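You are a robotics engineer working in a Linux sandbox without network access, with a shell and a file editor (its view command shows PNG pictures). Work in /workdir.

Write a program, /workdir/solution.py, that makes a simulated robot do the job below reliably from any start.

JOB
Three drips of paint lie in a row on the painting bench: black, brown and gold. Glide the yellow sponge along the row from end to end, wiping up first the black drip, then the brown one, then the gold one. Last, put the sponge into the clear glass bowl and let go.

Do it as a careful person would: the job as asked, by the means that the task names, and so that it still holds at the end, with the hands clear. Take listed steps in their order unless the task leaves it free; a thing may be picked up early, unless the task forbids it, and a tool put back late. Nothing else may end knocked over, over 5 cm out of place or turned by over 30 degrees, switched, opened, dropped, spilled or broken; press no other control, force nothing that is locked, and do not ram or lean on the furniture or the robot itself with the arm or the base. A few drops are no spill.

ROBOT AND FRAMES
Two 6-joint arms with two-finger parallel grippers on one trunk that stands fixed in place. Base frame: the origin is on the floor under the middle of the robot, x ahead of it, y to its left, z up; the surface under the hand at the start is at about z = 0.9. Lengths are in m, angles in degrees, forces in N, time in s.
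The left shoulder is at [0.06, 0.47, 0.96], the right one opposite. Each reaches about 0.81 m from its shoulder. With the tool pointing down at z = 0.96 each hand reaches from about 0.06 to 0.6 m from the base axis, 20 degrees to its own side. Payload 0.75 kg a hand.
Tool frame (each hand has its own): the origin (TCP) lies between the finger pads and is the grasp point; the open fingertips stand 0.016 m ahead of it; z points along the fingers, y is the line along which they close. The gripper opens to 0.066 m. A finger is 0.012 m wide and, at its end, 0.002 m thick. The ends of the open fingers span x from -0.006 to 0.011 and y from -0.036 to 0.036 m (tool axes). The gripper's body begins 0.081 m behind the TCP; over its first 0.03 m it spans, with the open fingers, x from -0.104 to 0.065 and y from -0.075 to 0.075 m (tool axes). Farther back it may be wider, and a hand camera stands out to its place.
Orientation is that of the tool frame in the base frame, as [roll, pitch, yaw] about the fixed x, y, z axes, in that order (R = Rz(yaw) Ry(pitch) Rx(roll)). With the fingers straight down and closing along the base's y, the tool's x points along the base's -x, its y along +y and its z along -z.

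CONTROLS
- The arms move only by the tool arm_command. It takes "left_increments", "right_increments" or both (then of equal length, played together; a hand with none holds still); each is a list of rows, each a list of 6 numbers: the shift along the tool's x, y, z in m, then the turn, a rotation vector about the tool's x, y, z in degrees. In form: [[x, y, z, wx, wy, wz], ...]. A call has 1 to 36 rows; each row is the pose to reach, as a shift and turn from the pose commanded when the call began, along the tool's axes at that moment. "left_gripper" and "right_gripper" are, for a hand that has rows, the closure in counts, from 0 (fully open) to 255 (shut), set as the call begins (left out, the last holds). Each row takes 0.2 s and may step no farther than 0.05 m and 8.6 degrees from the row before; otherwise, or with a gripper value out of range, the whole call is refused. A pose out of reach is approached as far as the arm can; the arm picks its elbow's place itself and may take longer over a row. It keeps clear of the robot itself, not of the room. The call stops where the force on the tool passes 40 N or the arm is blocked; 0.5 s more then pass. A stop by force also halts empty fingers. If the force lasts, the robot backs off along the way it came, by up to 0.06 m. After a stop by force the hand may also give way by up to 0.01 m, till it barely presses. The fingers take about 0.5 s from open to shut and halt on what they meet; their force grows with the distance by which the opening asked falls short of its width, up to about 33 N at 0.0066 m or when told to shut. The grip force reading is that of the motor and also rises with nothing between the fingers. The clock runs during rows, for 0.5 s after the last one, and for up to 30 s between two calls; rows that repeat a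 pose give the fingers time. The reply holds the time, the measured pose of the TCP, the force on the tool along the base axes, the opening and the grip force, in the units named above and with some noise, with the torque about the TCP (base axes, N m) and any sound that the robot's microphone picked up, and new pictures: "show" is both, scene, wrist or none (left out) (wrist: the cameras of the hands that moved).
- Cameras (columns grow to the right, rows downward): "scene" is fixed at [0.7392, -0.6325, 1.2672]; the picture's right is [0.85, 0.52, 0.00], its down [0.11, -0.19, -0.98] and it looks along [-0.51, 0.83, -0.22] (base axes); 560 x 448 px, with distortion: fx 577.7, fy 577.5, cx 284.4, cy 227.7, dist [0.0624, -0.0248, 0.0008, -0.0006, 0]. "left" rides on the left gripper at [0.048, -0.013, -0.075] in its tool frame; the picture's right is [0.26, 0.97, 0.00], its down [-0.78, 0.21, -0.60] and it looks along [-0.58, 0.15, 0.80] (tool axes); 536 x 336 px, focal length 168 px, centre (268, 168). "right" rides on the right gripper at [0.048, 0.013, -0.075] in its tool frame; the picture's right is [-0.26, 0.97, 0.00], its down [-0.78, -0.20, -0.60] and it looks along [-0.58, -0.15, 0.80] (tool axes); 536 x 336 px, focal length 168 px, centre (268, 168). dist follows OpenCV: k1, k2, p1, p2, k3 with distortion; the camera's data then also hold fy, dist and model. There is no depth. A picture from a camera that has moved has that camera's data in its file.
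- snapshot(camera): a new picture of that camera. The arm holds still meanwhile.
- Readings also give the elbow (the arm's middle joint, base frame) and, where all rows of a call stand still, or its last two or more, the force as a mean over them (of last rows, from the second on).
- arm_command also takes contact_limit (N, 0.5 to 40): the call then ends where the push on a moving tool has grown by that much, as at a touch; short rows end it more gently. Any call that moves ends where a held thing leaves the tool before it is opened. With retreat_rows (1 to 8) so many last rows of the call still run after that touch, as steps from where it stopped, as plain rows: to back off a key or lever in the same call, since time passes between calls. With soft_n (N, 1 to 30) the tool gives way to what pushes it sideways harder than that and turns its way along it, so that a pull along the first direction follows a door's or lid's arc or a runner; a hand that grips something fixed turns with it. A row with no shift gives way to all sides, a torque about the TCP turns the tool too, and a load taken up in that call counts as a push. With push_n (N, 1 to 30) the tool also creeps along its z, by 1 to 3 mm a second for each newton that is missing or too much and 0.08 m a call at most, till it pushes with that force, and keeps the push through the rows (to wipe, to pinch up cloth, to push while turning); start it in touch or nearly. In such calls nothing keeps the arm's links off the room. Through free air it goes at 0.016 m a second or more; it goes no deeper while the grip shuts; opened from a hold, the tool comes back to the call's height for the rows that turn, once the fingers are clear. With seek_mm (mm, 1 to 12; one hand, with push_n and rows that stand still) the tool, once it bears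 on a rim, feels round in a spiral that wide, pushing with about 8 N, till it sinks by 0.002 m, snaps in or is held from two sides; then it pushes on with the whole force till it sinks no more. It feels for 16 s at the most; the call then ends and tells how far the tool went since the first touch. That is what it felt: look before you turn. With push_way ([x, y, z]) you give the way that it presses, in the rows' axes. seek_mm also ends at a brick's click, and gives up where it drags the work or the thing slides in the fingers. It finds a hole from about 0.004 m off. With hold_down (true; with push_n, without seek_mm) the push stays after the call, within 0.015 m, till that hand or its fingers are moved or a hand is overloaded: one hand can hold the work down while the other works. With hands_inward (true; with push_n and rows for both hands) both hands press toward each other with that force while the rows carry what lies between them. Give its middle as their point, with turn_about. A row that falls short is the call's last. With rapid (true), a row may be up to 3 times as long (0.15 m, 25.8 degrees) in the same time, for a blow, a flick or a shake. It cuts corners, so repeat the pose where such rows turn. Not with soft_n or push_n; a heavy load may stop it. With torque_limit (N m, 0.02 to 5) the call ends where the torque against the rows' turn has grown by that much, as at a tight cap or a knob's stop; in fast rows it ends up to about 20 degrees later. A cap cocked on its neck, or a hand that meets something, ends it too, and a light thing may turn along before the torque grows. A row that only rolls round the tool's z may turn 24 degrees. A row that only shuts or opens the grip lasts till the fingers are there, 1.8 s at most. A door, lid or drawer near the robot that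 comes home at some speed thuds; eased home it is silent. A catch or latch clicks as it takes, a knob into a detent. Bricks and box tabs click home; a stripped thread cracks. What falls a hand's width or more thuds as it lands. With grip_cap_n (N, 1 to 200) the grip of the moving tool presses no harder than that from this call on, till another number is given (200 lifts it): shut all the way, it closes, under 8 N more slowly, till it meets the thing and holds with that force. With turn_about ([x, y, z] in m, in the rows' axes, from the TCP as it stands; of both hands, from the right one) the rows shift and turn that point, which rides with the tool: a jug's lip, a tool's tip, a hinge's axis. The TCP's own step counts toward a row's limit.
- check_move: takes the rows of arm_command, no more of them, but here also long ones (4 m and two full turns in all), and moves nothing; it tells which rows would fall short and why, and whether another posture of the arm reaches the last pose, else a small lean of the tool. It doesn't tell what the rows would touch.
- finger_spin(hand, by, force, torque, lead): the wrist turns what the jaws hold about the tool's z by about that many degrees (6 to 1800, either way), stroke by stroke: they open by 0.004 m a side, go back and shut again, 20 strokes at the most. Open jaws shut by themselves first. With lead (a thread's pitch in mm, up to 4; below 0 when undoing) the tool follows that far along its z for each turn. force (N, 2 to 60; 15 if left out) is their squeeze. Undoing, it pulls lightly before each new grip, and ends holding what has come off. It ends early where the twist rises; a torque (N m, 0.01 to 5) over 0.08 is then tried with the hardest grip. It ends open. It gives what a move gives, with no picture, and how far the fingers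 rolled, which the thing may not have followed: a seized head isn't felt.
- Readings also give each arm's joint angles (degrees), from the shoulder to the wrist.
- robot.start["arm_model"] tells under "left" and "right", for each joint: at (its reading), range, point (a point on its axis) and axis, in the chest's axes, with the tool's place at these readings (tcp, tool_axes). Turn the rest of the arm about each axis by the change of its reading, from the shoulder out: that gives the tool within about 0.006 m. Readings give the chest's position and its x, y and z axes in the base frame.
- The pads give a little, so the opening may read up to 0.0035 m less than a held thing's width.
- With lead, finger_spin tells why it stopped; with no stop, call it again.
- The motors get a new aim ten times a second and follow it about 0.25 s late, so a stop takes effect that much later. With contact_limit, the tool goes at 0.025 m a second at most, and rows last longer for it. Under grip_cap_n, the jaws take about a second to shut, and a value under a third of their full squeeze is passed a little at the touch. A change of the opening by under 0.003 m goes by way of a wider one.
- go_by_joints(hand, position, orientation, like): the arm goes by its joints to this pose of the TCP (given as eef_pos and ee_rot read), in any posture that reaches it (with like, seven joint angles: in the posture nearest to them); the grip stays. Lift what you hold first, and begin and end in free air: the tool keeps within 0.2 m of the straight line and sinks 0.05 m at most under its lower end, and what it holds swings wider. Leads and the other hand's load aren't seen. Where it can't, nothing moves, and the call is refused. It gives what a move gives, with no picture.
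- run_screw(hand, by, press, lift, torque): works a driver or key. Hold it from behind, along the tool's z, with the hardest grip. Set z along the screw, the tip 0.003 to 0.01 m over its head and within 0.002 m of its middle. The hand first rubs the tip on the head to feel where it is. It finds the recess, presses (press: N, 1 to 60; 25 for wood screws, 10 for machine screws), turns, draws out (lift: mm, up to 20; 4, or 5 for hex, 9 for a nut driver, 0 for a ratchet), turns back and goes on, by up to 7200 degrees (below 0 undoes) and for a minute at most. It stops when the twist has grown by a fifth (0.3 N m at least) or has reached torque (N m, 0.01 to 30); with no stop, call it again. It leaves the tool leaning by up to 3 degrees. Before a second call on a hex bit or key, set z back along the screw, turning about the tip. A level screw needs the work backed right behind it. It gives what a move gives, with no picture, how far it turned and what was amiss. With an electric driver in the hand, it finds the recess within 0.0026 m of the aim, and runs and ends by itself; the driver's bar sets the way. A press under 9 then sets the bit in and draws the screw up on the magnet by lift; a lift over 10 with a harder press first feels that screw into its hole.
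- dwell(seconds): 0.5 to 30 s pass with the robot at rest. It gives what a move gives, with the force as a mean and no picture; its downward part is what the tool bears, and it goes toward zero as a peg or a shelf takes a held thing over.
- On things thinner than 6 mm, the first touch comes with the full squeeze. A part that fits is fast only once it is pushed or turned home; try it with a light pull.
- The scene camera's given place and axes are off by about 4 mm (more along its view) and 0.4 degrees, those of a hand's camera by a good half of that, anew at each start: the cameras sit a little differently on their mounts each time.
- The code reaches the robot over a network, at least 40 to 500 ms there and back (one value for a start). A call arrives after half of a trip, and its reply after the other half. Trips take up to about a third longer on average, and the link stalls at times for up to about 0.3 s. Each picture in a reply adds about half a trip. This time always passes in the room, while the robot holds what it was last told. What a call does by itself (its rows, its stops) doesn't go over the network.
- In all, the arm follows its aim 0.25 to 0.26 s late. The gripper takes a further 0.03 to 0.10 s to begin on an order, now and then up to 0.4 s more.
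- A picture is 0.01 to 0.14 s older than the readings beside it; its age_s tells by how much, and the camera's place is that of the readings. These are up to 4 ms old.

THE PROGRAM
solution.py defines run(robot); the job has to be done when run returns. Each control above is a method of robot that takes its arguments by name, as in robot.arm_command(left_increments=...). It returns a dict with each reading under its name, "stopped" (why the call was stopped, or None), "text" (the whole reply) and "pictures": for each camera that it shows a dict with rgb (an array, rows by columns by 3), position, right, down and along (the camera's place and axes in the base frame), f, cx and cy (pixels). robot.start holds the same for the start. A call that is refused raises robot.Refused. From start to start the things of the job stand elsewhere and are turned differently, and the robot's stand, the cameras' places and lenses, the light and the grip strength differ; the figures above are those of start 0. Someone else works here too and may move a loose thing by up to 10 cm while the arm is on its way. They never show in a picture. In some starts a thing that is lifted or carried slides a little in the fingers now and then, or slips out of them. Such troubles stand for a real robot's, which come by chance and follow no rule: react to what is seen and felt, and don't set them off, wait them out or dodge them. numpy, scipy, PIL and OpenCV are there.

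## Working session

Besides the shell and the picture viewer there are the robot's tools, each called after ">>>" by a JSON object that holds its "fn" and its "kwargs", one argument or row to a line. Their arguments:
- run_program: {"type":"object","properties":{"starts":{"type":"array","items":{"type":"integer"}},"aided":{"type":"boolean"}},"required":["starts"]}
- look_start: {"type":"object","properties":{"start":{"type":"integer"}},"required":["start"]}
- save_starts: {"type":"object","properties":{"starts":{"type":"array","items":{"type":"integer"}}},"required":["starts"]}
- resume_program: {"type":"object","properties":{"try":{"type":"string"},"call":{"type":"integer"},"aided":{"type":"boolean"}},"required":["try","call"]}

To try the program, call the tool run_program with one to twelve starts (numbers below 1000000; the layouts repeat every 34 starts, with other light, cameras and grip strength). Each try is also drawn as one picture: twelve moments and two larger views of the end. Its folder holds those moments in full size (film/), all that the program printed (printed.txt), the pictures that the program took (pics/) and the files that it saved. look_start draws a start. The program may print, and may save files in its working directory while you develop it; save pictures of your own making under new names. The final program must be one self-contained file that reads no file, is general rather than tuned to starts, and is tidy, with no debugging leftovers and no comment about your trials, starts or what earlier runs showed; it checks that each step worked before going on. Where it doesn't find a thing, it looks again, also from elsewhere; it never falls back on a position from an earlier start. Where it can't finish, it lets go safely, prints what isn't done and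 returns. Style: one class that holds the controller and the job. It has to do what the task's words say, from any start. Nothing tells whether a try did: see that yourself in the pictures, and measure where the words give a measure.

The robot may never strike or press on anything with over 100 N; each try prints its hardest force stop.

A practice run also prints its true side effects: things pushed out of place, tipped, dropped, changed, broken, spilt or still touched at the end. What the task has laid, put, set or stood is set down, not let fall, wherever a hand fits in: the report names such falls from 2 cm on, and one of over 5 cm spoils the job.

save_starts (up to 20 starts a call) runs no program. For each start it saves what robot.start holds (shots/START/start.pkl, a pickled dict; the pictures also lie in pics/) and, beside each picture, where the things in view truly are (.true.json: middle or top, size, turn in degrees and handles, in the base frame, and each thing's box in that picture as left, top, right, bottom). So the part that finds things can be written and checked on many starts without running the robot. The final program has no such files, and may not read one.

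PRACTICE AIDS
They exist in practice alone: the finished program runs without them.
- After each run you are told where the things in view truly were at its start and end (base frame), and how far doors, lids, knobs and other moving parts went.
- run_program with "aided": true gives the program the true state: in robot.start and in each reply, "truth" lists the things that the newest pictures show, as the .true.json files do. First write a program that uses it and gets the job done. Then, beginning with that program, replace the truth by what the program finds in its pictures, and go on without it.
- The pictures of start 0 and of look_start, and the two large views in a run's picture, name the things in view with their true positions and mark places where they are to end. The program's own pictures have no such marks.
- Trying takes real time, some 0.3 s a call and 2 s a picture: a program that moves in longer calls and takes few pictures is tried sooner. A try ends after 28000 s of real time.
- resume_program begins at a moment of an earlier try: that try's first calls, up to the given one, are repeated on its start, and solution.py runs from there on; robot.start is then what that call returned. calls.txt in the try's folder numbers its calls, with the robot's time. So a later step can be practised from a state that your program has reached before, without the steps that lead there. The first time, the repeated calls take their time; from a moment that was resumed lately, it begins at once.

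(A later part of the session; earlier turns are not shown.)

```bash
cd /workdir/dev && ls -la && wc -l core_a.py core_b.py dbg.py && cat core_a.py
```

```text
total 216
drwxr-xr-x 2 agent agent  4096 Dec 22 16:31 .
drwxr-xr-x 8 agent agent  4096 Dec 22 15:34 ..
-rw-r--r-- 1 agent agent  1857 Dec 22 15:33 base.py
-rw-r--r-- 1 agent agent 76128 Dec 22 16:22 bowl.npy
-rw-r--r-- 1 agent agent  1871 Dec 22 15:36 common.py
-rw-r--r-- 1 agent agent 17456 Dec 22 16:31 core_a.py
-rw-r--r-- 1 agent agent 23354 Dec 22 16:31 core_b.py
-rw-r--r-- 1 agent agent  2599 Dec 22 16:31 dbg.py
-rw-r--r-- 1 agent agent  1507 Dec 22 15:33 e1.py
-rw-r--r-- 1 agent agent  1908 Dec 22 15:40 e2.py
-rw-r--r-- 1 agent agent  1007 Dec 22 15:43 e3.py
-rw-r--r-- 1 agent agent  1300 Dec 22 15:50 e4.py
-rw-r--r-- 1 agent agent   312 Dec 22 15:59 e5.py
-rw-r--r-- 1 agent agent  1061 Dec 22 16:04 e6.py
-rw-r--r-- 1 agent agent   403 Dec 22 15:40 show.py
-rw-r--r-- 1 agent agent  1789 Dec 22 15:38 t1.py
-rw-r--r-- 1 agent agent  1406 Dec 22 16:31 t10.py
-rw-r--r-- 1 agent agent   568 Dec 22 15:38 t2.py
-rw-r--r-- 1 agent agent   543 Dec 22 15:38 t3.py
-rw-r--r-- 1 agent agent   884 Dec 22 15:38 t4.py
-rw-r--r-- 1 agent agent   801 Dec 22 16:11 t5.py
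-rw-r--r-- 1 agent agent  3547 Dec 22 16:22 t6.py
-rw-r--r-- 1 agent agent   423 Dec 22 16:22 t7.py
-rw-r--r-- 1 agent agent  1613 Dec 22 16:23 t8.py
-rw-r--r-- 1 agent agent  1636 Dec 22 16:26 t9.py
-rw-r--r-- 1 agent agent  6148 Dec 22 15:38 vis.py
  357 core_a.py
  459 core_b.py
   44 dbg.py
  860 total
"""Wipe a row of three paint drips with the sponge, then put the sponge into the glass bowl.

The scene camera gives the layout. The sponge is about as wide as the jaws open and the arms
are soft, so gripping and placing are steered by the hand cameras, relative to the fingers.
Where one arm cannot do the next step, the sponge is handed over by way of the bench.
"""
from itertools import permutations, product
from types import SimpleNamespace as Record

import cv2
import numpy as np
from scipy import ndimage
from scipy.optimize import least_squares
from scipy.spatial.transform import Rotation

UP = np.array([0.0, 0.0, 1.0])
SIDE = {"left": 1, "right": -1}

# The things of the job (m).
BENCH_Z = 0.9
SPONGE_FLAT = (0.095, 0.065, 0.032)
SPONGE_ON_EDGE = (0.095, 0.032, 0.065)
SCOURER = 0.006                     # thickness of the sponge's green layer
RIM_RADIUS = 0.0635
RIM_Z = BENCH_Z + 0.079

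# The robot (m). Tool-frame figures are the left hand's; the right one is its mirror image.
UPPER_ARM, FOREARM, HAND = 0.306, 0.300, 0.200
WRIST_REACH = 0.595
JAWS_OPEN = 0.066
SAG = 0.035                         # how far a rising hand may stay below its aim
FINGERTIP = np.array([0.008, 0.0, 0.018])
FINGER_EDGES = np.array([
    [[0.0172, -0.034, -0.0087], [0.0079, -0.034, 0.0181], [-0.0035, -0.034, 0.0185], [-0.0057, -0.034, 0.0041]],
    [[-0.0081, 0.034, -0.0079], [-0.0026, 0.034, 0.0178], [0.0080, 0.034, 0.0173], [0.0153, 0.034, -0.0070]]])
GRIP_DEPTH = 0.021                  # of the fingertips under the sponge's top
SQUEEZE = 0.54                      # share of its width to which the sponge is pinched
LEANS = (0, 10, 20, 30, 35, 40, 45, 50)
WIPE_N = 5
STROKE_MARGINS = ((0.075, 0.06), (0.05, 0.04), (0.035, 0.025), (0.01, 0.005))   # before black, past gold


# ---------------------------------------------------------------- geometry

def unit(vectors):
    return vectors / (np.linalg.norm(vectors, axis=-1, keepdims=True) + 1e-12)


def apart(a, b):
    """Distance along the bench."""
    return np.linalg.norm((a - b)[..., :2], axis=-1)


def wrap(degrees):
    return (degrees + 180) % 360 - 180


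def bearing(vector):
    return np.degrees(np.arctan2(vector[1], vector[0]))


def turn(axis, degrees):
    return Rotation.from_euler(axis, degrees, degrees=True).as_matrix()


def tool_axes(heading, lean):
    """Fingers down, then leant by `lean` degrees so that they point toward `heading`."""
    return turn("z", heading) @ turn("y", 180 - lean)


def grid(z, step, x=(0.15, 0.8), y=(-0.65, 0.65)):
    xs, ys = np.meshgrid(np.arange(*x, step), np.arange(*y, step), indexing="ij")
    return np.stack([xs, ys, np.full_like(xs, z)], -1)


def circle(radius, count):
    angles = np.linspace(0, 2 * np.pi, count, endpoint=False)
    return radius * np.stack([np.cos(angles), np.sin(angles), np.zeros(count)], 1)


def sponge_shape(size, depth):
    """Points whose convex hull is the upper `depth` of the rounded sponge, about its middle."""
    corner, bevel = 0.008, 0.0017
    around = circle(1, 20) @ turn("z", 9)
    middles = np.sign(around) * (np.array(size) / 2 - corner)
    levels = ((0, bevel), (0.3 * bevel, 0.3 * bevel), (bevel, 0), (depth, 0))
    return np.vstack([middles + (corner - inset) * around + (size[2] / 2 - down) * UP
                      for down, inset in levels])


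def hand_shape():
    """Points on the outside of the hand (fingers, rail, camera, motor), in the tool frame."""
    slices = ((0.018, -0.01, 0.011, 0.036), (-0.02, -0.015, 0.018, 0.055), (-0.05, -0.025, 0.025, 0.068),
              (-0.075, -0.04, 0.035, 0.075), (-0.11, -0.04, 0.035, 0.075), (-0.065, 0.03, 0.065, 0.03),
              (-0.11, -0.104, 0.065, 0.03), (-0.16, -0.04, 0.04, 0.04), (-0.21, -0.04, 0.04, 0.04))
    return np.array([(x, y, z) for z, low, high, half in slices
                     for x in np.linspace(low, high, 3) for y in np.linspace(-half, half, 5)])


# ---------------------------------------------------------------- cameras

def project(view, points):
    offset = points - view["position"]
    depth = np.maximum(offset @ view["along"], 1e-3)
    x, y = offset @ view["right"] / depth, offset @ view["down"] / depth
    if "dist" in view:
        k1, k2, p1, p2, k3 = view["dist"]
        x, y = np.clip(x, -0.9, 0.9), np.clip(y, -0.9, 0.9)
        r2 = x * x + y * y
        gain = 1 + r2 * (k1 + r2 * (k2 + r2 * k3))
        x, y = (x * gain + 2 * p1 * x * y + p2 * (r2 + 2 * x * x),
                y * gain + p1 * (r2 + 2 * y * y) + 2 * p2 * x * y)
    return np.stack([view["f"] * x + view["cx"], view.get("fy", view["f"]) * y + view["cy"]], -1) - 0.5


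def on_plane(view, pixels, z):
    """Where the rays through the pixels meet the level plane at height z."""
    lens = np.array([[view["f"], 0, view["cx"]], [0, view.get("fy", view["f"]), view["cy"]], [0, 0, 1]])
    xy = cv2.undistortPoints(pixels.reshape(-1, 1, 2) + 0.5, lens, np.array(view.get("dist", np.zeros(5))))[:, 0]
    rays = xy[:, :1] * view["right"] + xy[:, 1:] * view["down"] + view["along"]
    return view["position"] + rays * (z - view["position"][2]) / np.minimum(rays[:, 2:], -1e-3)


def sample(image, pixels):
    """The image at a table of pixel places; 0 outside it."""
    pixels = pixels.astype(np.float32)
    return cv2.remap(image.astype(np.float32), pixels[..., 0], pixels[..., 1], cv2.INTER_LINEAR)


def carried(mount, position, axes):
    """A hand camera's view in the base frame, for this pose of its tool."""
    return dict(mount, position=position + axes @ mount["position"],
                **{name: axes @ mount[name] for name in ("right", "down", "along")})


def calibrate_mount(picture, side):
    """A hand camera in its tool frame, shifted till the open fingers lie where they are seen."""
    mount = dict(position=np.array([0.0477, -0.0126 * side, -0.075]),
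                 right=np.array([0.2561 * side, 0.9667, 0.0]),
                 down=np.array([-0.7758, 0.2055 * side, -0.5965]),
                 along=np.array([-0.5766, 0.1528 * side, 0.8026]),
                 f=picture["f"], cx=picture["cx"], cy=picture["cy"], on_hand=True)
    shares = np.linspace(0.2, 0.8, 8)[:, None]
    spans = [span for edge in FINGER_EDGES * [1, side, 1] for span in zip(edge, edge[1:])]
    points = np.vstack([a + shares * (b - a) for a, b in spans])
    normals = unit(np.repeat([project(mount, b) - project(mount, a) for a, b in spans], len(shares), 0))
    normals = normals[:, ::-1] * [side, -side]

    def misfit(shift, found, sharp):
        return np.r_[((project(mount, points - shift) - found) * normals).sum(1)[sharp], shift / 0.004]

    shift = np.zeros(3)
    for reach in (12, 5, 3):
        steps = np.arange(-reach, reach + 0.01, 0.25)
        expected = project(mount, points - shift)
        profiles = sample(picture["rgb"].mean(2), expected[:, None] + normals[:, None] * steps[:, None])
        rise = ndimage.gaussian_filter1d(profiles, 3, axis=1, order=1, mode="nearest")
        found = expected + normals * steps[rise.argmax(1)][:, None]
        shift = least_squares(misfit, shift, loss="cauchy", f_scale=reach / 6, x_scale=0.001,
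                              args=(found, rise.max(1) > 2)).x
    return dict(mount, position=mount["position"] + shift)


# ---------------------------------------------------------------- finding things

def colour_masks(rgb):
    """Which pixels are green, which yellow, and which as dark as the robot."""
    r, g, b = cv2.split(cv2.GaussianBlur(rgb.astype(np.float32), (0, 0), 0.7))
    green = (g > 1.15 * r + 3) & (g > 1.08 * b + 2)
    yellow = (g > 1.45 * b + 4) & (r < 1.45 * g) & ~green
    return green, yellow, (r < 0.45 * np.percentile(r, 75)) & ~green & ~yellow


def tint(view, points):
    """How much lighter, redder and bluer than the bench a table of points looks (log ratios)."""
    plain = view["rgb"] * ~np.any(colour_masks(view["rgb"]), 0)[..., None]
    bench = sample(plain, project(view, grid(BENCH_Z, 0.01, (0.28, 0.58), (-0.45, 0.45))))
    bench = bench[bench.min(-1) > 50]
    reference = np.median(bench, 0) if len(bench) else view["rgb"].mean((0, 1))
    r, g, b = np.moveaxis(np.log((sample(view["rgb"], project(view, points)) + 8) / (reference + 8)), -1, 0)
    return g, r - g, b - g


def bare_bench(light, red, blue):
    return (light > -0.4) & (light < 0.3) & (abs(red) < 0.055) & (abs(blue) < 0.1)


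def stands_on_bench(view, place):
    around = np.r_[place[:2], BENCH_Z] + circle(0.09, 24)
    return bare_bench(*tint(view, around[None])).mean() > 0.15


def blobs(mask, least):
    """The connected parts of a mask, largest first."""
    _, labels, stats, _ = cv2.connectedComponentsWithStats(mask.astype(np.uint8))
    areas = stats[1:, cv2.CC_STAT_AREA]
    return [labels == 1 + k for k in np.argsort(-areas) if areas[k] >= least]


def outline(rgb, mask, hidden):
    """Sub-pixel points on a blob's edge, without those where something may hide it."""
    contour = max(cv2.findContours(mask.astype(np.uint8), cv2.RETR_EXTERNAL, cv2.CHAIN_APPROX_NONE)[0], key=len)
    points = ndimage.gaussian_filter1d(contour[:, 0].astype(float), 1.5, axis=0, mode="wrap")
    normals = unit(np.roll(points, -1, 0) - np.roll(points, 1, 0))[:, ::-1] * [-1, 1]
    steps = np.arange(-2.0, 4.01, 0.5)
    places = points[:, None] + normals[:, None] * steps[:, None]
    profiles = sample(rgb, places)
    outer = profiles[:, -2:].mean(1, keepdims=True)
    change = profiles[:, :2].mean(1, keepdims=True) - outer
    inside = np.clip(((profiles - outer) * change).sum(2) / ((change ** 2).sum(2) + 1e-6), 0, 1)
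    points = points + normals * (steps[0] - 0.25 + 0.5 * inside.sum(1))[:, None]
    return points[sample(~hidden, places[:, -2:]).min(1) > 0.9]


def hull_distance(corners, points):
    """How far the points lie outside the convex hull of the corners."""
    hull = corners[cv2.convexHull(corners.astype(np.float32), returnPoints=False)[:, 0]]
    normals = unit(np.roll(hull, -1, 0) - hull)[:, ::-1] * [1, -1]
    return (points @ normals.T - (hull * normals).sum(1)).max(1)


def fit_sponge(view, mask, hidden, size, depth):
    """The pose in which the sponge's upper `depth` has this blob's outline, or None."""
    spots = on_plane(view, np.argwhere(mask)[::3, ::-1], BENCH_Z + size[2] - depth / 2)
    middle = np.r_[np.median(spots[:, :2], 0), BENCH_Z + size[2] / 2]
    edge = outline(view["rgb"], mask, hidden)
    if (len(edge) < 30 or not 0.015 < np.median(apart(spots, middle)) < 0.08
            or not 0.1 < middle[0] < 0.75 or abs(middle[1]) > 0.6):
        return None
    edge = edge[::1 + len(edge) // 200]
    shape = sponge_shape(size, depth)
    height_slack, tilt_slack = (0.03, 0.2) if "on_hand" in view else (0.002, 0.005)

    def pose(values):
        return values[:3], Rotation.from_rotvec([*values[3:5], 0]).as_matrix() @ turn("z", values[5])

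    def corners(values):
        centre, axes = pose(values)
        return project(view, centre + shape @ axes.T)

    def misfit(values, stiffness):
        level = np.r_[(values[2] - middle[2]) / height_slack, values[3:5] / tilt_slack]
        return np.r_[hull_distance(corners(values), edge), stiffness * level]

    def solve(values, stiffness, rounds):
        return least_squares(misfit, values, loss="soft_l1", f_scale=0.3 * stiffness ** 0.5, max_nfev=rounds,
                             x_scale=[0.001, 0.001, 0.001, 0.02, 0.02, 1], args=(stiffness,))

    yaw = bearing(np.linalg.eigh(np.cov(spots[:, :2].T))[1][:, 1])
    rough = min((solve(np.r_[middle, 0, 0, yaw + more], 30, 12) for more in (0, 60, 120)), key=lambda fit: fit.cost)
    fit = solve(rough.x, 1, 40)
    centre, axes = pose(fit.x)
    hull = cv2.convexHull(np.rint(corners(fit.x)).astype(np.int32))
    in_sight = (cv2.fillConvexPoly(np.zeros(mask.shape, np.uint8), hull, 1) > 0) & ~hidden
    error = np.abs(fit.fun).mean() / (0.4 + 0.004 * np.sqrt(mask.sum()))
    if (error > 1 or in_sight.sum() <= 0.45 * cv2.contourArea(hull) or mask[in_sight].mean() < 0.8
            or axes[2, 2] < 0.7 or not -0.035 < centre[2] - middle[2] < 0.09):
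        return None
    return Record(centre=centre, axes=axes, size=size, error=error)


def find_sponge(view):
    """The sponge's middle, axes (length, width, up) and size as it lies, or None."""
    green, yellow, dark = colour_masks(view["rgb"])
    fits = [fit_sponge(view, blob, dark, SPONGE_FLAT, SCOURER) for blob in blobs(green, 120)[:4]]
    if not any(fits):
        whole = ndimage.binary_closing(green | yellow, np.ones((3, 3)))
        fits = [fit_sponge(view, blob, dark, size, size[2] - 0.001)
                for blob in blobs(whole, 200)[:4] for size in (SPONGE_FLAT, SPONGE_ON_EDGE)]
        fits = [fit for fit in fits if fit and stands_on_bench(view, fit.centre)]
    return min(filter(None, fits), key=lambda fit: fit.error, default=None)


def find_drips(view):
    """Dark or golden patches of a drip's size that have bare bench all round."""
    step = 0.002
    places = grid(BENCH_Z, step)
    light, red, blue = tint(view, places)
    marked = ndimage.binary_opening(ndimage.binary_closing(~bare_bench(light, red, blue), iterations=2), iterations=2)
    drips = []
    for blob in blobs(marked, 0.0008 / step ** 2):
        narrow, wide = 4 * np.sqrt(np.linalg.eigvalsh(np.cov(places[blob][:, :2].T)))
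        golden = np.percentile(blue[blob], 30) < -0.25
        if narrow > 0.03 and wide < 0.075 and (golden or np.percentile(light[blob], 30) < -0.5):
            drips.append(Record(centre=places[blob].mean(0), golden=golden, red=np.median(red[blob])))
    return drips


def find_row(drips):
    """The middles of the black, the brown and the gold drip, or None."""
    rows = []
    for black, brown, gold in permutations(drips, 3):
        crooked = apart(brown.centre, (black.centre + gold.centre) / 2)
        if (gold.golden and not black.golden and not brown.golden and brown.red > black.red - 0.05
                and crooked < 0.025 and 0.1 < apart(black.centre, gold.centre) < 0.3):
            rows.append((crooked, np.array([black.centre, brown.centre, gold.centre])))
    return min(rows, key=lambda row: row[0])[1] if rows else None


def ridge_map(view):
    """Per pixel the curvature (xx, xy, yy) of the blue channel, and whether the view is free."""
    blue = np.log(view["rgb"][..., 2].astype(np.float32) + 20)
    curvature = [ndimage.gaussian_filter(blue, 1.2, order=order) for order in ((0, 2), (1, 1), (2, 0))]
    free = ~np.any(colour_masks(view["rgb"]), 0) if "on_hand" in view else np.ones(blue.shape, bool)
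    return np.dstack(curvature + [ndimage.binary_erosion(free, iterations=4)]).astype(np.float32)


def ridge(samples, tangents):
    """From -1 to 1: how clearly a thin bright line runs along the tangents."""
    x, y = np.moveaxis(unit(tangents), -1, 0)
    xx, xy, yy, free = np.moveaxis(samples, -1, 0)
    across = xx * y * y - 2 * xy * x * y + yy * x * x
    return free * np.tanh(-120 * (across + 0.5 * abs(xx + yy - across)))


def find_rims(view, x=(0.15, 0.8), y=(-0.65, 0.4)):
    """Thin bright rings of the size and height of the bowl's rim, clearest first."""
    step, ridges = 0.002, ridge_map(view)
    scales = np.linspace(0.88, 1.12, 9) if "on_hand" in view else (0.97, 1, 1.03)
    places = grid(RIM_Z, step, x, y)
    pixels = project(view, places).astype(np.float32)
    samples, (along_x, along_y) = sample(ridges, pixels), np.gradient(pixels, axis=(0, 1))
    votes = np.zeros((len(scales), *places.shape[:2]), np.float32)
    for out in circle(1, 48)[:24, :2].astype(np.float32):
        lines = cv2.dilate(ridge(samples, along_y * out[0] - along_x * out[1]), np.ones((2, 2)))
        for layer, scale in zip(votes, scales):
            shift = np.rint(scale * RIM_RADIUS / step * out).astype(int)
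            layer += np.roll(lines, shift, (0, 1)) + np.roll(lines, -shift, (0, 1))
    nudges = np.array(list(product(range(-2, 3), repeat=3)))
    rims = []
    for _ in range(8):
        layer, row, column = np.unravel_index(votes.argmax(), votes.shape)
        votes[:, apart(places, places[row, column]) < 0.015] = -np.inf
        sight = (places[row, column] - view["position"]) / scales[layer]
        centre = view["position"] + sight
        for size in (1, 0.4):
            centres = centre + size * nudges @ np.array([[0.001, 0, 0], [0, 0.001, 0], 0.008 * sight])
            ring = project(view, centres[:, None] + circle(RIM_RADIUS, 96))
            on_ring = sample(ridges, ring)
            support = ridge(on_ring, np.roll(ring, 1, 1) - np.roll(ring, -1, 1)).mean(1)
            best = support.argmax()
            centre, seen = centres[best], on_ring[best, :, 3].mean()
        rims.append(Record(centre=centre, support=support[best], clarity=support[best] / max(seen, 0.01)))
    return sorted(rims, key=lambda rim: -rim.support)


def find_bowl(view):
    """The middle of the bowl's rim: a ring over a patch where the bench shows through, greyed."""
    for rim in find_rims(view):
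        if rim.support < 0.5 or rim.clarity < (0.75 if "on_hand" in view else 0.6):
            continue
        centre = on_plane(view, project(view, rim.centre), RIM_Z)[0]
        foot = grid(BENCH_Z + 0.015, 0.008, (-0.028, 0.03), (-0.028, 0.03)) + centre * [1, 1, 0]
        light, red, blue = (np.median(part) for part in tint(view, foot))
        if -0.45 < light < 0.05 and -0.115 < red < -0.012 and -0.03 < blue < 0.04 and stands_on_bench(view, centre):
            return centre
    return None
```

```bash
cd /workdir/dev && cat core_b.py dbg.py
```

```text
class WipingJob:
    """The controller of both arms and the job. A step that cannot be done raises RuntimeError."""

    def __init__(self, robot):
        self.robot = robot
        self.readings = robot.start
        pictures = robot.start["pictures"]
        chest, chest_axes = np.array(robot.start["chest position"]), np.array(robot.start["chest axes"])
        self.shoulders = {hand: chest + robot.start["arm_model"][hand]["point"][1] @ chest_axes for hand in SIDE}
        self.mounts = {hand: calibrate_mount(pictures[hand], side) for hand, side in SIDE.items()}
        self.hand_shape = hand_shape()
        self.bench_cells = grid(BENCH_Z, 0.01)
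        self.bare = np.zeros(self.bench_cells.shape[:2], bool)      # cells seen to be empty
        self.first_view = self.register("scene", pictures["scene"])
        for hand in SIDE:
            self.register(hand, pictures[hand])
        self.row = None                 # the middles of the black, brown and gold drip
        self.bowl = None                # the middle of the bowl's rim
        self.sponge = None              # how the sponge lies, if that is known
        self.sponge_last = None         # where to look for it first
        self.hold = None                # how it sits in a hand
        self.busy_hands = set(SIDE)     # hands that are not parked

    # ------------------------------------------------------------ moving

    def pose(self, hand):
        return np.array(self.readings[f"{hand}_eef_pos"]), turn("xyz", self.readings[f"{hand}_ee_rot"])

    def call(self, control, **arguments):
        reply = getattr(self.robot, control)(**arguments)
        if "left_eef_pos" in reply:
            self.readings = reply
        return reply

    def heading(self, hand, position, axes):
        """The tool's heading, counted the short way round from the arm's own bearing."""
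        arm = bearing(position - self.shoulders[hand])
        return arm + wrap(bearing(axes[:, 1]) - 90 - arm)

    def path(self, hand, waypoints, step):
        """Poses one row apart through the waypoints; the wrist never turns past its back."""
        poses = []
        for (start, start_axes), (end, end_axes) in zip([self.pose(hand), *waypoints], waypoints):
            first, last = self.heading(hand, start, start_axes), self.heading(hand, end, end_axes)
            lean = turn("z", -first) @ start_axes
            tip = Rotation.from_matrix(turn("z", -last) @ end_axes @ lean.T).as_rotvec()
            angle = np.hypot(last - first, np.degrees(np.linalg.norm(tip)))
            count = 1 + int(max(np.linalg.norm(end - start) / step, angle / 7.5))
            poses += [(start + share * (end - start),
                       turn("z", first + share * (last - first)) @ Rotation.from_rotvec(share * tip).as_matrix() @ lean)
                      for share in np.arange(1, count + 1) / count]
        return poses

    def move(self, hand, *waypoints, step=0.035, rest=0, opening=None, push=None):
        """Move through (position, axes) waypoints; tell whether that went without a stop.

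        The rows are reckoned from the measured pose, so each move also makes up for what
        friction held back of the one before.
        """
        poses = self.path(hand, waypoints, step)
        poses += poses[-1:] * rest
        origin, axes = self.pose(hand)
        for first in range(0, len(poses), 22):
            part = poses[first:first + 22]
            arguments = {f"{hand}_increments": [
                np.r_[(position - origin) @ axes, Rotation.from_matrix(axes.T @ aim).as_rotvec(degrees=True)].tolist()
                for position, aim in part]}
            if opening is not None:
                arguments[f"{hand}_gripper"] = int(round(255 * (1 - opening / JAWS_OPEN)))
            if push:
                arguments.update(push_n=push, push_way=(-UP @ axes).tolist())
            if self.call("arm_command", **arguments)["stopped"]:
                return False
            origin, axes = part[-1]
        return True

    def above(self, hand, pose, z):
        """The pose raised to at least z, and drawn toward the shoulder as far as the reach demands."""
        position, axes = np.r_[pose[0][:2], max(z, pose[0][2])], pose[1]
        wrist = position - HAND * axes[:, 2] - self.shoulders[hand]
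        excess = np.linalg.norm(wrist[:2]) - np.sqrt(WRIST_REACH ** 2 - wrist[2] ** 2)
        return position - max(excess, 0) * unit(wrist * [1, 1, 0]), axes

    def travel(self, hand, goal, low=False):
        """Go up, across and down to the goal: over everything, or low where the way is free."""
        ends = (self.pose(hand), goal)
        if low:
            z = goal[0][2] + 0.02
            across = [self.above(hand, end, z) for end in ends]
            way = self.path(hand, across, 0.03)
            if all(self.clears_bowl(position, axes) and self.is_bare(position, 0.05) for position, axes in way):
                return self.move(hand, self.above(hand, ends[0], z + SAG), across[1], goal, step=0.03)
        z = RIM_Z + 0.07
        return self.move(hand, self.above(hand, ends[0], z + SAG), self.above(hand, goal, z), goal, step=0.04)

    def park(self, hand):
        """Take an empty hand to its own side, out of the other's way."""
        if hand in self.busy_hands:
            self.travel(hand, (self.shoulders[hand] + [0.22, 0, 0.18], tool_axes(0, 0)))
            self.busy_hands.remove(hand)

    def take_turn(self, hand):
        for other in self.busy_hands - {hand}:
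            self.park(other)
        self.busy_hands.add(hand)

    # ------------------------------------------------------------ planning

    def reaches(self, hand, position, axes):
        """Whether the arm gets there, away from its joints' ends and from a straight wrist."""
        wrist = position - HAND * axes[:, 2] - self.shoulders[hand]
        span, out = np.linalg.norm(wrist), unit(wrist * [1, 1, 0])
        if not 0.17 < span < WRIST_REACH or wrist @ out < 0.1:
            return False
        rise = np.arcsin(wrist[2] / span) + np.arccos((UPPER_ARM ** 2 + span ** 2 - FOREARM ** 2) / (2 * UPPER_ARM * span))
        forearm = (wrist - UPPER_ARM * (np.cos(rise) * out + np.sin(rise) * UP)) / FOREARM
        sideways = np.cross(UP, out)
        bend = np.degrees(np.arccos(np.clip(forearm @ axes[:, 2], -1, 1)))
        roll = np.degrees(np.arctan2(sideways @ axes[:, 2], np.cross(sideways, forearm) @ axes[:, 2]))
        return np.degrees(rise) > 12 and 18 < bend < 121 and abs(roll) < 80 and sideways @ axes[:, 1] > -0.5

    def clears_bowl(self, position, axes):
        """Whether the hand, and a sponge in it, stay off the bowl."""
        if self.bowl is None:
            return True
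        sponge = sponge_shape(SPONGE_FLAT, SPONGE_FLAT[2]) @ turn("z", 90 - bearing(axes[:, 1]))
        points = position + np.vstack([self.hand_shape @ axes.T, sponge + 0.013 * axes[:, 2]])
        return not np.any((apart(points, self.bowl) < RIM_RADIUS + 0.025) & (points[:, 2] < RIM_Z + 0.012))

    def is_bare(self, place, radius):
        """Whether the bench round a place has been seen to be empty."""
        points = np.r_[place[:2], BENCH_Z] + np.array([circle(radius, 16), circle(radius / 2, 16)])
        cells = np.rint((points - self.bench_cells[0, 0])[..., :2] / 0.01).astype(int)
        cells = np.clip(cells, 0, np.array(self.bare.shape) - 1)
        return self.bare[cells[..., 0], cells[..., 1]].all()

    @staticmethod
    def grip_pose(centre, axes, lean, size=SPONGE_FLAT, lift=0.0):
        """The tool's pose across the waist of a sponge that lies so, or `lift` above that."""
        tool = tool_axes(0, lean)
        tips = np.array([0, 0, size[2] / 2 - GRIP_DEPTH + lift])
        return centre + axes @ (tips - tool @ FINGERTIP), axes @ tool

    def can_hold_at(self, hand, lean, place, heading):
        """Whether this hand, leaning so, can hold the sponge on the bench there."""
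        pose = self.grip_pose(np.r_[place[:2], BENCH_Z + SPONGE_FLAT[2] / 2], turn("z", heading), lean)
        return self.reaches(hand, *pose) and self.clears_bowl(*pose)

    def plan_grip(self, grips, place, yaw):
        """The first (hand, lean) that can take a sponge lying there, with its heading, or None."""
        for hand, lean in grips:
            out = unit((place - self.shoulders[hand]) * [1, 1, 0])
            for heading in sorted((yaw, yaw + 180), key=lambda angle: abs(wrap(angle - bearing(out)))):
                if all(self.can_hold_at(hand, lean, place + spare * out, heading) for spare in (0, 0.035)):
                    return hand, lean, heading
        return None

    def plan_stroke(self, hand, lean, run_in, run_out):
        """(place, heading) of the sponge from before the black drip to past the gold one, or None."""
        way = unit(self.row[2] - self.row[0])
        start, end = self.row[0] - run_in * way, self.row[2] + run_out * way
        outward = apart(end, self.shoulders[hand]) > apart(start, self.shoulders[hand])
        far_heading = bearing((end if outward else start) - self.shoulders[hand])
        for near, far in product((0, -20, 20, -40, 40, -60, 60), (0, -12, 12, -24, 24)):
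            headings = far_heading + far + np.linspace(near, 0, 9)[::1 if outward else -1]
            stroke = list(zip(np.linspace(start, end, 9), headings))
            if all(self.can_hold_at(hand, lean, *stop) for stop in stroke[::-1 if outward else 1]):
                return stroke
        return None

    def wiping_grips(self):
        """The (hand, lean) pairs that can glide along the whole row, longest stroke first."""
        grips = []
        for margins in STROKE_MARGINS:
            if grips and margins == STROKE_MARGINS[-1]:
                break
            grips += [(hand, lean) for hand in SIDE for lean in LEANS
                      if (hand, lean) not in grips and self.plan_stroke(hand, lean, *margins)]
        return grips

    def plan_handover(self, grips):
        """A free (place, heading) off the row where the held sponge can be left for one of the grips."""
        hand, lean = self.hold.hand, self.hold.lean
        here, axes = self.pose(hand)
        places = grid(BENCH_Z, 0.025, (0.25, 0.6), (-0.35, 0.35)).reshape(-1, 3)
        places = [place for place in places[np.argsort(apart(places, here))]
                  if apart(np.linspace(self.row[0], self.row[2], 7), place).min() > 0.105]
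        headings = bearing(axes[:, 1]) - 90 + np.array([0, -25, 25, -50, 50, -75, 75, -100, 100])
        for room, grip in product((0.08, 0.06, 0.04), grips):
            for place in places:
                if self.is_bare(place, room):
                    for heading in headings:
                        if self.can_hold_at(hand, lean, place, heading) and all(
                                self.plan_grip([grip], place, heading + askew) for askew in (-8, 8)):
                            return place, heading
        raise RuntimeError("there is no free place to hand the sponge over")

    # ------------------------------------------------------------ looking

    def look(self, camera):
        """A new view from the scene camera or a hand's."""
        picture = self.call("snapshot", camera=camera)["pictures"][camera]
        return self.register(camera, picture)

    def register(self, camera, picture):
        """Make a view of a picture, and note where it shows the bench to be empty."""
        view = picture
        if camera in SIDE:
            view = dict(carried(self.mounts[camera], *self.pose(camera)), rgb=picture["rgb"])
        if view["position"][2] > BENCH_Z + 0.2:
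            self.bare |= bare_bench(*tint(view, self.bench_cells))
        return view

    def look_at(self, hand, target, distance):
        """A view from an empty hand with the target in front of the fingers, or None if out of reach."""
        for lean, heading in product((20, 30, 40, 10, 0, 50), (-15, -40, 10, -65)):
            axes = tool_axes(heading * SIDE[hand], lean)
            position = target - axes @ [0.035 - 0.13 * distance, 0, distance]
            if position[2] > RIM_Z + 0.06 and self.reaches(hand, position, axes):
                self.take_turn(hand)
                self.travel(hand, (position, axes))
                return self.look(hand)
        return None

    def nearer_hand(self, place):
        return min(SIDE, key=lambda hand: apart(place, self.shoulders[hand]))

    def search(self, near):
        """Views of the whole working area from the free hands, beginning at a place."""
        places = grid(BENCH_Z + 0.03, 0.13, (0.32, 0.6), (-0.39, 0.4)).reshape(-1, 3)[::2]
        for place in [near, *places[np.argsort(apart(places, near))]]:
            view = self.look_at(self.nearer_hand(place), place, 0.25)
            if view:
                yield view

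    def locate_row(self):
        seen = find_drips(self.first_view)
        self.row = find_row(seen)
        if self.row is not None:
            return
        guess = np.mean([drip.centre for drip in seen], 0) if seen else np.array([0.45, 0, BENCH_Z])
        rows = (find_row(find_drips(view)) for view in self.search(guess))
        rough = next((row for row in rows if row is not None), None)
        if rough is None:
            raise RuntimeError("the row of drips is nowhere to be seen")
        seen += find_drips(self.look("scene"))
        # The hands' places are less certain than the scene camera's: any drip that it shows pins the row down.
        shifts = [drip.centre - place for drip in seen for place in rough if apart(drip.centre, place) < 0.04]
        if len(shifts) < 2:
            views = [self.look_at(hand, rough[1], 0.2) for hand in SIDE]
            rows = [find_row(find_drips(view)) for view in views if view]
            shifts += [(row - rough).mean(0) for row in rows if row is not None]
        self.row = rough + (np.mean(shifts, 0) if shifts else 0)

    def locate_bowl(self):
        """Find the bowl in the scene camera's view, else with the free hands."""
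        found = find_bowl(self.look("scene"))
        if found is None:
            near = self.bowl if self.bowl is not None else 2 * self.row[2] - self.row[0] + [-0.07, 0, 0.04]
            found = next((bowl for bowl in map(find_bowl, self.search(near)) if bowl is not None), None)
        if found is None:
            raise RuntimeError("the glass bowl is nowhere to be seen")
        self.bowl = found

    def watch_scene(self):
        """A new scene view; the bowl's place is brought up to date from it."""
        view = self.look("scene")
        found = find_bowl(view)
        if found is not None:
            self.bowl = found
        return view

    def locate_sponge(self):
        """Find the sponge anew: in the scene camera's view, else with the hands."""
        self.sponge = find_sponge(self.watch_scene())
        if not self.sponge:
            self.sponge = next(filter(None, map(find_sponge, self.search(self.sponge_last))), None)
        if not self.sponge:
            raise RuntimeError("the sponge is nowhere to be seen")

    def row_is_clean(self):
        """Whether bare bench shows where each drip was."""
        patches = self.row[:, None] + np.vstack([circle(radius, 16) for radius in (0.005, 0.012, 0.02)])
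        clean = bare_bench(*tint(self.watch_scene(), patches)).mean(1) > 0.9
        for hand in sorted(SIDE, key=lambda hand: hand not in self.busy_hands):
            view = None if clean.all() else self.look_at(hand, self.row[~clean].mean(0), 0.22)
            if view:
                clean |= bare_bench(*tint(view, patches)).mean(1) > 0.9
        return clean.all()

    # ------------------------------------------------------------ handling the sponge

    def holding(self):
        """Whether the fingers still feel the sponge. If not, they open and rise, and it counts as lost."""
        if self.hold and self.readings[f"{self.hold.hand}_grip_force"] < 2:
            self.release()
            self.sponge = None
        return self.hold is not None

    def sight_sponge(self, hand, heading):
        """Update the sponge's pose from this hand's camera, its length pointing toward the heading."""
        self.sponge = find_sponge(self.look(hand))
        if self.sponge:
            self.sponge_last = self.sponge.centre
            if abs(wrap(bearing(self.sponge.axes[:, 0]) - heading)) > 90:
                self.sponge.axes = self.sponge.axes @ turn("z", 180)
        return self.sponge

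    def pick(self, hand, lean, heading):
        """Lower the open fingers round the sponge, by sight, and pinch it; tell whether it is held."""
        def aim(lift):
            return self.grip_pose(self.sponge.centre, self.sponge.axes, lean, self.sponge.size, lift)

        def off_middle():
            return abs((self.pose(hand)[0] - aim(0)[0]) @ self.sponge.axes[:, 1])

        def lies_still(shift, degrees):
            before = self.sponge
            return (self.sight_sponge(hand, heading) and apart(self.sponge.centre, before.centre) < shift
                    and abs(self.sponge.axes[:, 1] @ before.axes[:, 0]) < np.sin(np.radians(degrees)))

        def lower(*lifts):
            return all(self.move(hand, aim(lift)) for lift in lifts)

        self.take_turn(hand)
        self.sponge.axes = turn("z", heading)
        position, axes = aim(0.075)
        back = 0.05 * np.tan(np.radians(lean)) * self.sponge.axes[:, 0]
        self.travel(hand, self.above(hand, (position - back, axes), BENCH_Z))
        if not (lies_still(0.035, 15) and lower(0.062, 0.05, 0.043) and lies_still(0.01, 5)):
            return False
        lower(0.037, 0.032)
        for lift in np.linspace(0.030, 0.026, 5):
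            if off_middle() > 0.001:
                lower(lift)
        if not lies_still(0.004, 3):
            return False
        lower(0.025, 0.021, 0.016, 0.008, 0)
        if lies_still(0.01, 8) and off_middle() < 0.003 and abs(self.pose(hand)[0][2] - aim(0)[0][2]) < 0.006:
            position, axes = self.pose(hand)
            level = turn("z", bearing(self.sponge.axes[:, 0]))
            self.hold = Record(hand=hand, lean=lean, z=self.sponge.centre[2], size=self.sponge.size,
                               offset=(position - self.sponge.centre) @ level, axes=level.T @ axes)
            self.move(hand, (position, axes), rest=2, opening=SQUEEZE * self.sponge.size[1])
        return self.holding()

    def held_pose(self, place, heading, lift=0.0):
        """The tool's pose that puts the held sponge flat on the bench, or `lift` above it."""
        level = turn("z", heading)
        return np.r_[place[:2], self.hold.z + lift] + level @ self.hold.offset, level @ self.hold.axes

    def touch_down(self, place, heading, force):
        """Carry the sponge there and press it on the bench; tell whether it is still held."""
        hand = self.hold.hand
        self.travel(hand, self.held_pose(place, heading, 0.035), low=True)
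        for lift in (0.022, 0.009):
            if self.holding():
                self.move(hand, self.held_pose(place, heading, lift))
        return self.press(force)

    def press(self, force):
        """Push the held sponge down till it sinks no farther; tell whether it is still held."""
        for _ in range(5):
            if not self.holding():
                return False
            before = self.pose(self.hold.hand)
            self.move(self.hold.hand, before, rest=5, push=force)
            if before[0][2] - self.pose(self.hold.hand)[0][2] < 0.004:
                break
        return self.holding()

    def release(self):
        """Open the fingers and take them straight up off the sponge."""
        hold, self.hold = self.hold, None
        position, axes = self.pose(hold.hand)
        level = turn("z", bearing((axes @ hold.axes.T)[:, 0]))
        self.sponge_last = np.r_[(position - level @ hold.offset)[:2], BENCH_Z + hold.size[2] / 2]
        self.sponge = Record(centre=self.sponge_last, axes=level, size=hold.size)
        self.move(hold.hand, (position + 0.005 * UP, axes), rest=2, opening=JAWS_OPEN)
        self.move(hold.hand, self.above(hold.hand, (position, axes), position[2] + 0.04 + SAG), step=0.015)

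    def hand_over(self, grips):
        """Set the held sponge down where one of these grips can take it."""
        if self.touch_down(*self.plan_handover(grips), force=3):
            self.release()

    def fetch(self, grips):
        """Get the sponge into one of these (hand, lean) grips, moving it within reach first if need be."""
        for _ in range(12):
            if not self.sponge:
                self.locate_sponge()
            place, yaw = self.sponge.centre, bearing(self.sponge.axes[:, 0])
            direct = self.plan_grip(grips, place, yaw)
            grip = direct or self.plan_grip([(hand, lean) for lean in LEANS for hand in SIDE], place, yaw)
            if not grip:
                raise RuntimeError("neither hand can get at the sponge")
            if self.pick(*grip):
                if direct:
                    return
                self.hand_over(grips)
        raise RuntimeError("the sponge could not be gripped")

    # ------------------------------------------------------------ the job

    def glide(self):
        """One stroke over the whole row, pressing all the way; tell whether it got to the end."""
        hand = self.hold.hand
        self.watch_scene()
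        strokes = (self.plan_stroke(hand, self.hold.lean, *margins) for margins in STROKE_MARGINS)
        stroke = next(filter(None, strokes), None)
        if not stroke or not self.touch_down(*stroke[0], force=WIPE_N):
            return False
        for stops in (stroke[1:2], stroke[2:], stroke[-1:]):
            lift = self.pose(hand)[0][2] - self.held_pose(*stops[0])[0][2]
            self.move(hand, *(self.held_pose(*stop, lift) for stop in stops), step=0.015, push=WIPE_N)
            if not self.holding():
                return False
        return apart(self.pose(hand)[0], self.held_pose(*stroke[-1])[0]) < 0.02

    def wipe_row(self):
        for _ in range(5):
            grips = self.wiping_grips()
            if not grips:
                raise RuntimeError("neither hand reaches along the whole row")
            self.fetch(grips)
            whole = self.glide()
            if self.hold:
                hand = self.hold.hand
                self.hand_over(self.bowl_grips() if whole else self.wiping_grips())
                self.park(hand)
            if whole and self.row_is_clean():
                return
        raise RuntimeError("the row did not come clean")

    def bowl_grips(self):
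        return [(self.nearer_hand(self.bowl), lean) for lean in (0, 10, 20)]

    def put_in_bowl(self):
        self.fetch(self.bowl_grips())

    def run(self):
        steps = [("wiping up the drips", self.survey), ("wiping up the drips", self.wipe_row),
                 ("putting the sponge into the bowl", self.put_in_bowl)]
        for name, step in steps:
            step()

    def survey(self):
        self.locate_row()
        self.bowl = find_bowl(self.first_view)
        if self.bowl is None:
            self.locate_bowl()
        self.sponge = find_sponge(self.first_view)
        self.sponge_last = self.sponge.centre if self.sponge else 2 * self.row[0] - self.row[2]


def run(robot):
    WipingJob(robot).run()


import pickle, time
np.set_printoptions(precision=3, suppress=True, linewidth=200)
class Dbg(WipingJob):
    def __init__(self, robot):
        self.log = [('start', robot.start)]; self.lines = []
        super().__init__(robot)
    def say(self, *a):
        self.lines.append(f"[{len(self.log)-1} {self.readings['time_s']}] " + ' '.join(map(str, a)))
    def truth(self, name):
        for _, o in self.log[::-1][:1]:
            for x in o.get('truth', []):
                if name in x['name']: return x['centre']
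        return ''
    def call(self, control, **k):
        o = super().call(control, **k); self.log.append((control, o))
        if control == 'arm_command':
            h = 'left' if 'left_increments' in k else 'right'
            self.say('  .', h[0], len(k[h + '_increments']), 'P' if 'push_n' in k else '', o[h + '_eef_pos'], o[h + '_ee_rot'], 'F', o[h + '_contact_force'], o[h + '_width'], o[h + '_grip_force'], self.truth('sponge'))
            extra = [l for l in o['text'].split('\n') if not l.startswith(('left_', 'right_', 'chest', 'time_s', 'left joints', 'right joints'))]
            if extra or o['stopped']: self.say('!!', extra, o['stopped'])
        elif control == 'snapshot':
            o['pose'] = {h: self.pose(h) for h in SIDE}; o['mounts'] = self.mounts
        return o
def short(x):
    if isinstance(x, Record):
        return '{' + ' '.join(f'{k}={short(Rotation.from_matrix(v).as_euler("xyz", degrees=True).round(1) if k == "axes" else v)}' for k, v in vars(x).items() if k != 'size' or v != SPONGE_FLAT) + '}'
    if isinstance(x, dict): return 'view'
    if isinstance(x, (list, tuple)): return '(' + ','.join(short(v) for v in x[:4]) + ('..)' if len(x) > 4 else ')')
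    if isinstance(x, float): return f'{x:.3f}'
    return str(x).replace('\n', '')
def trace(name, attr=None):
    def f(self, *a, **k):
        r = getattr(WipingJob, name)(self, *a, **k)
        self.say(name, short(a), '->', short(r), short(getattr(self, attr)) if attr else ''); return r
    if hasattr(WipingJob, name): setattr(Dbg, name, f)
for n in 'wiping_grips plan_handover sight_sponge pick glide row_is_clean look_at press release sight_rim sponge_in_bowl reseat lower_into_bowl find_rim_below'.split(): trace(n)
trace('locate_row', 'row'); trace('locate_bowl', 'bowl'); trace('survey', 'bowl'); trace('watch_scene', 'bowl'); trace('locate_sponge', 'sponge')
def run(robot):
    j = Dbg(robot)
    try: (EXP(j) if 'EXP' in globals() else j.run())
    finally:
        open('trace.txt', 'w').write('\n'.join(j.lines) + '\n'); pickle.dump(j.log, open('log.pkl', 'wb'))
```

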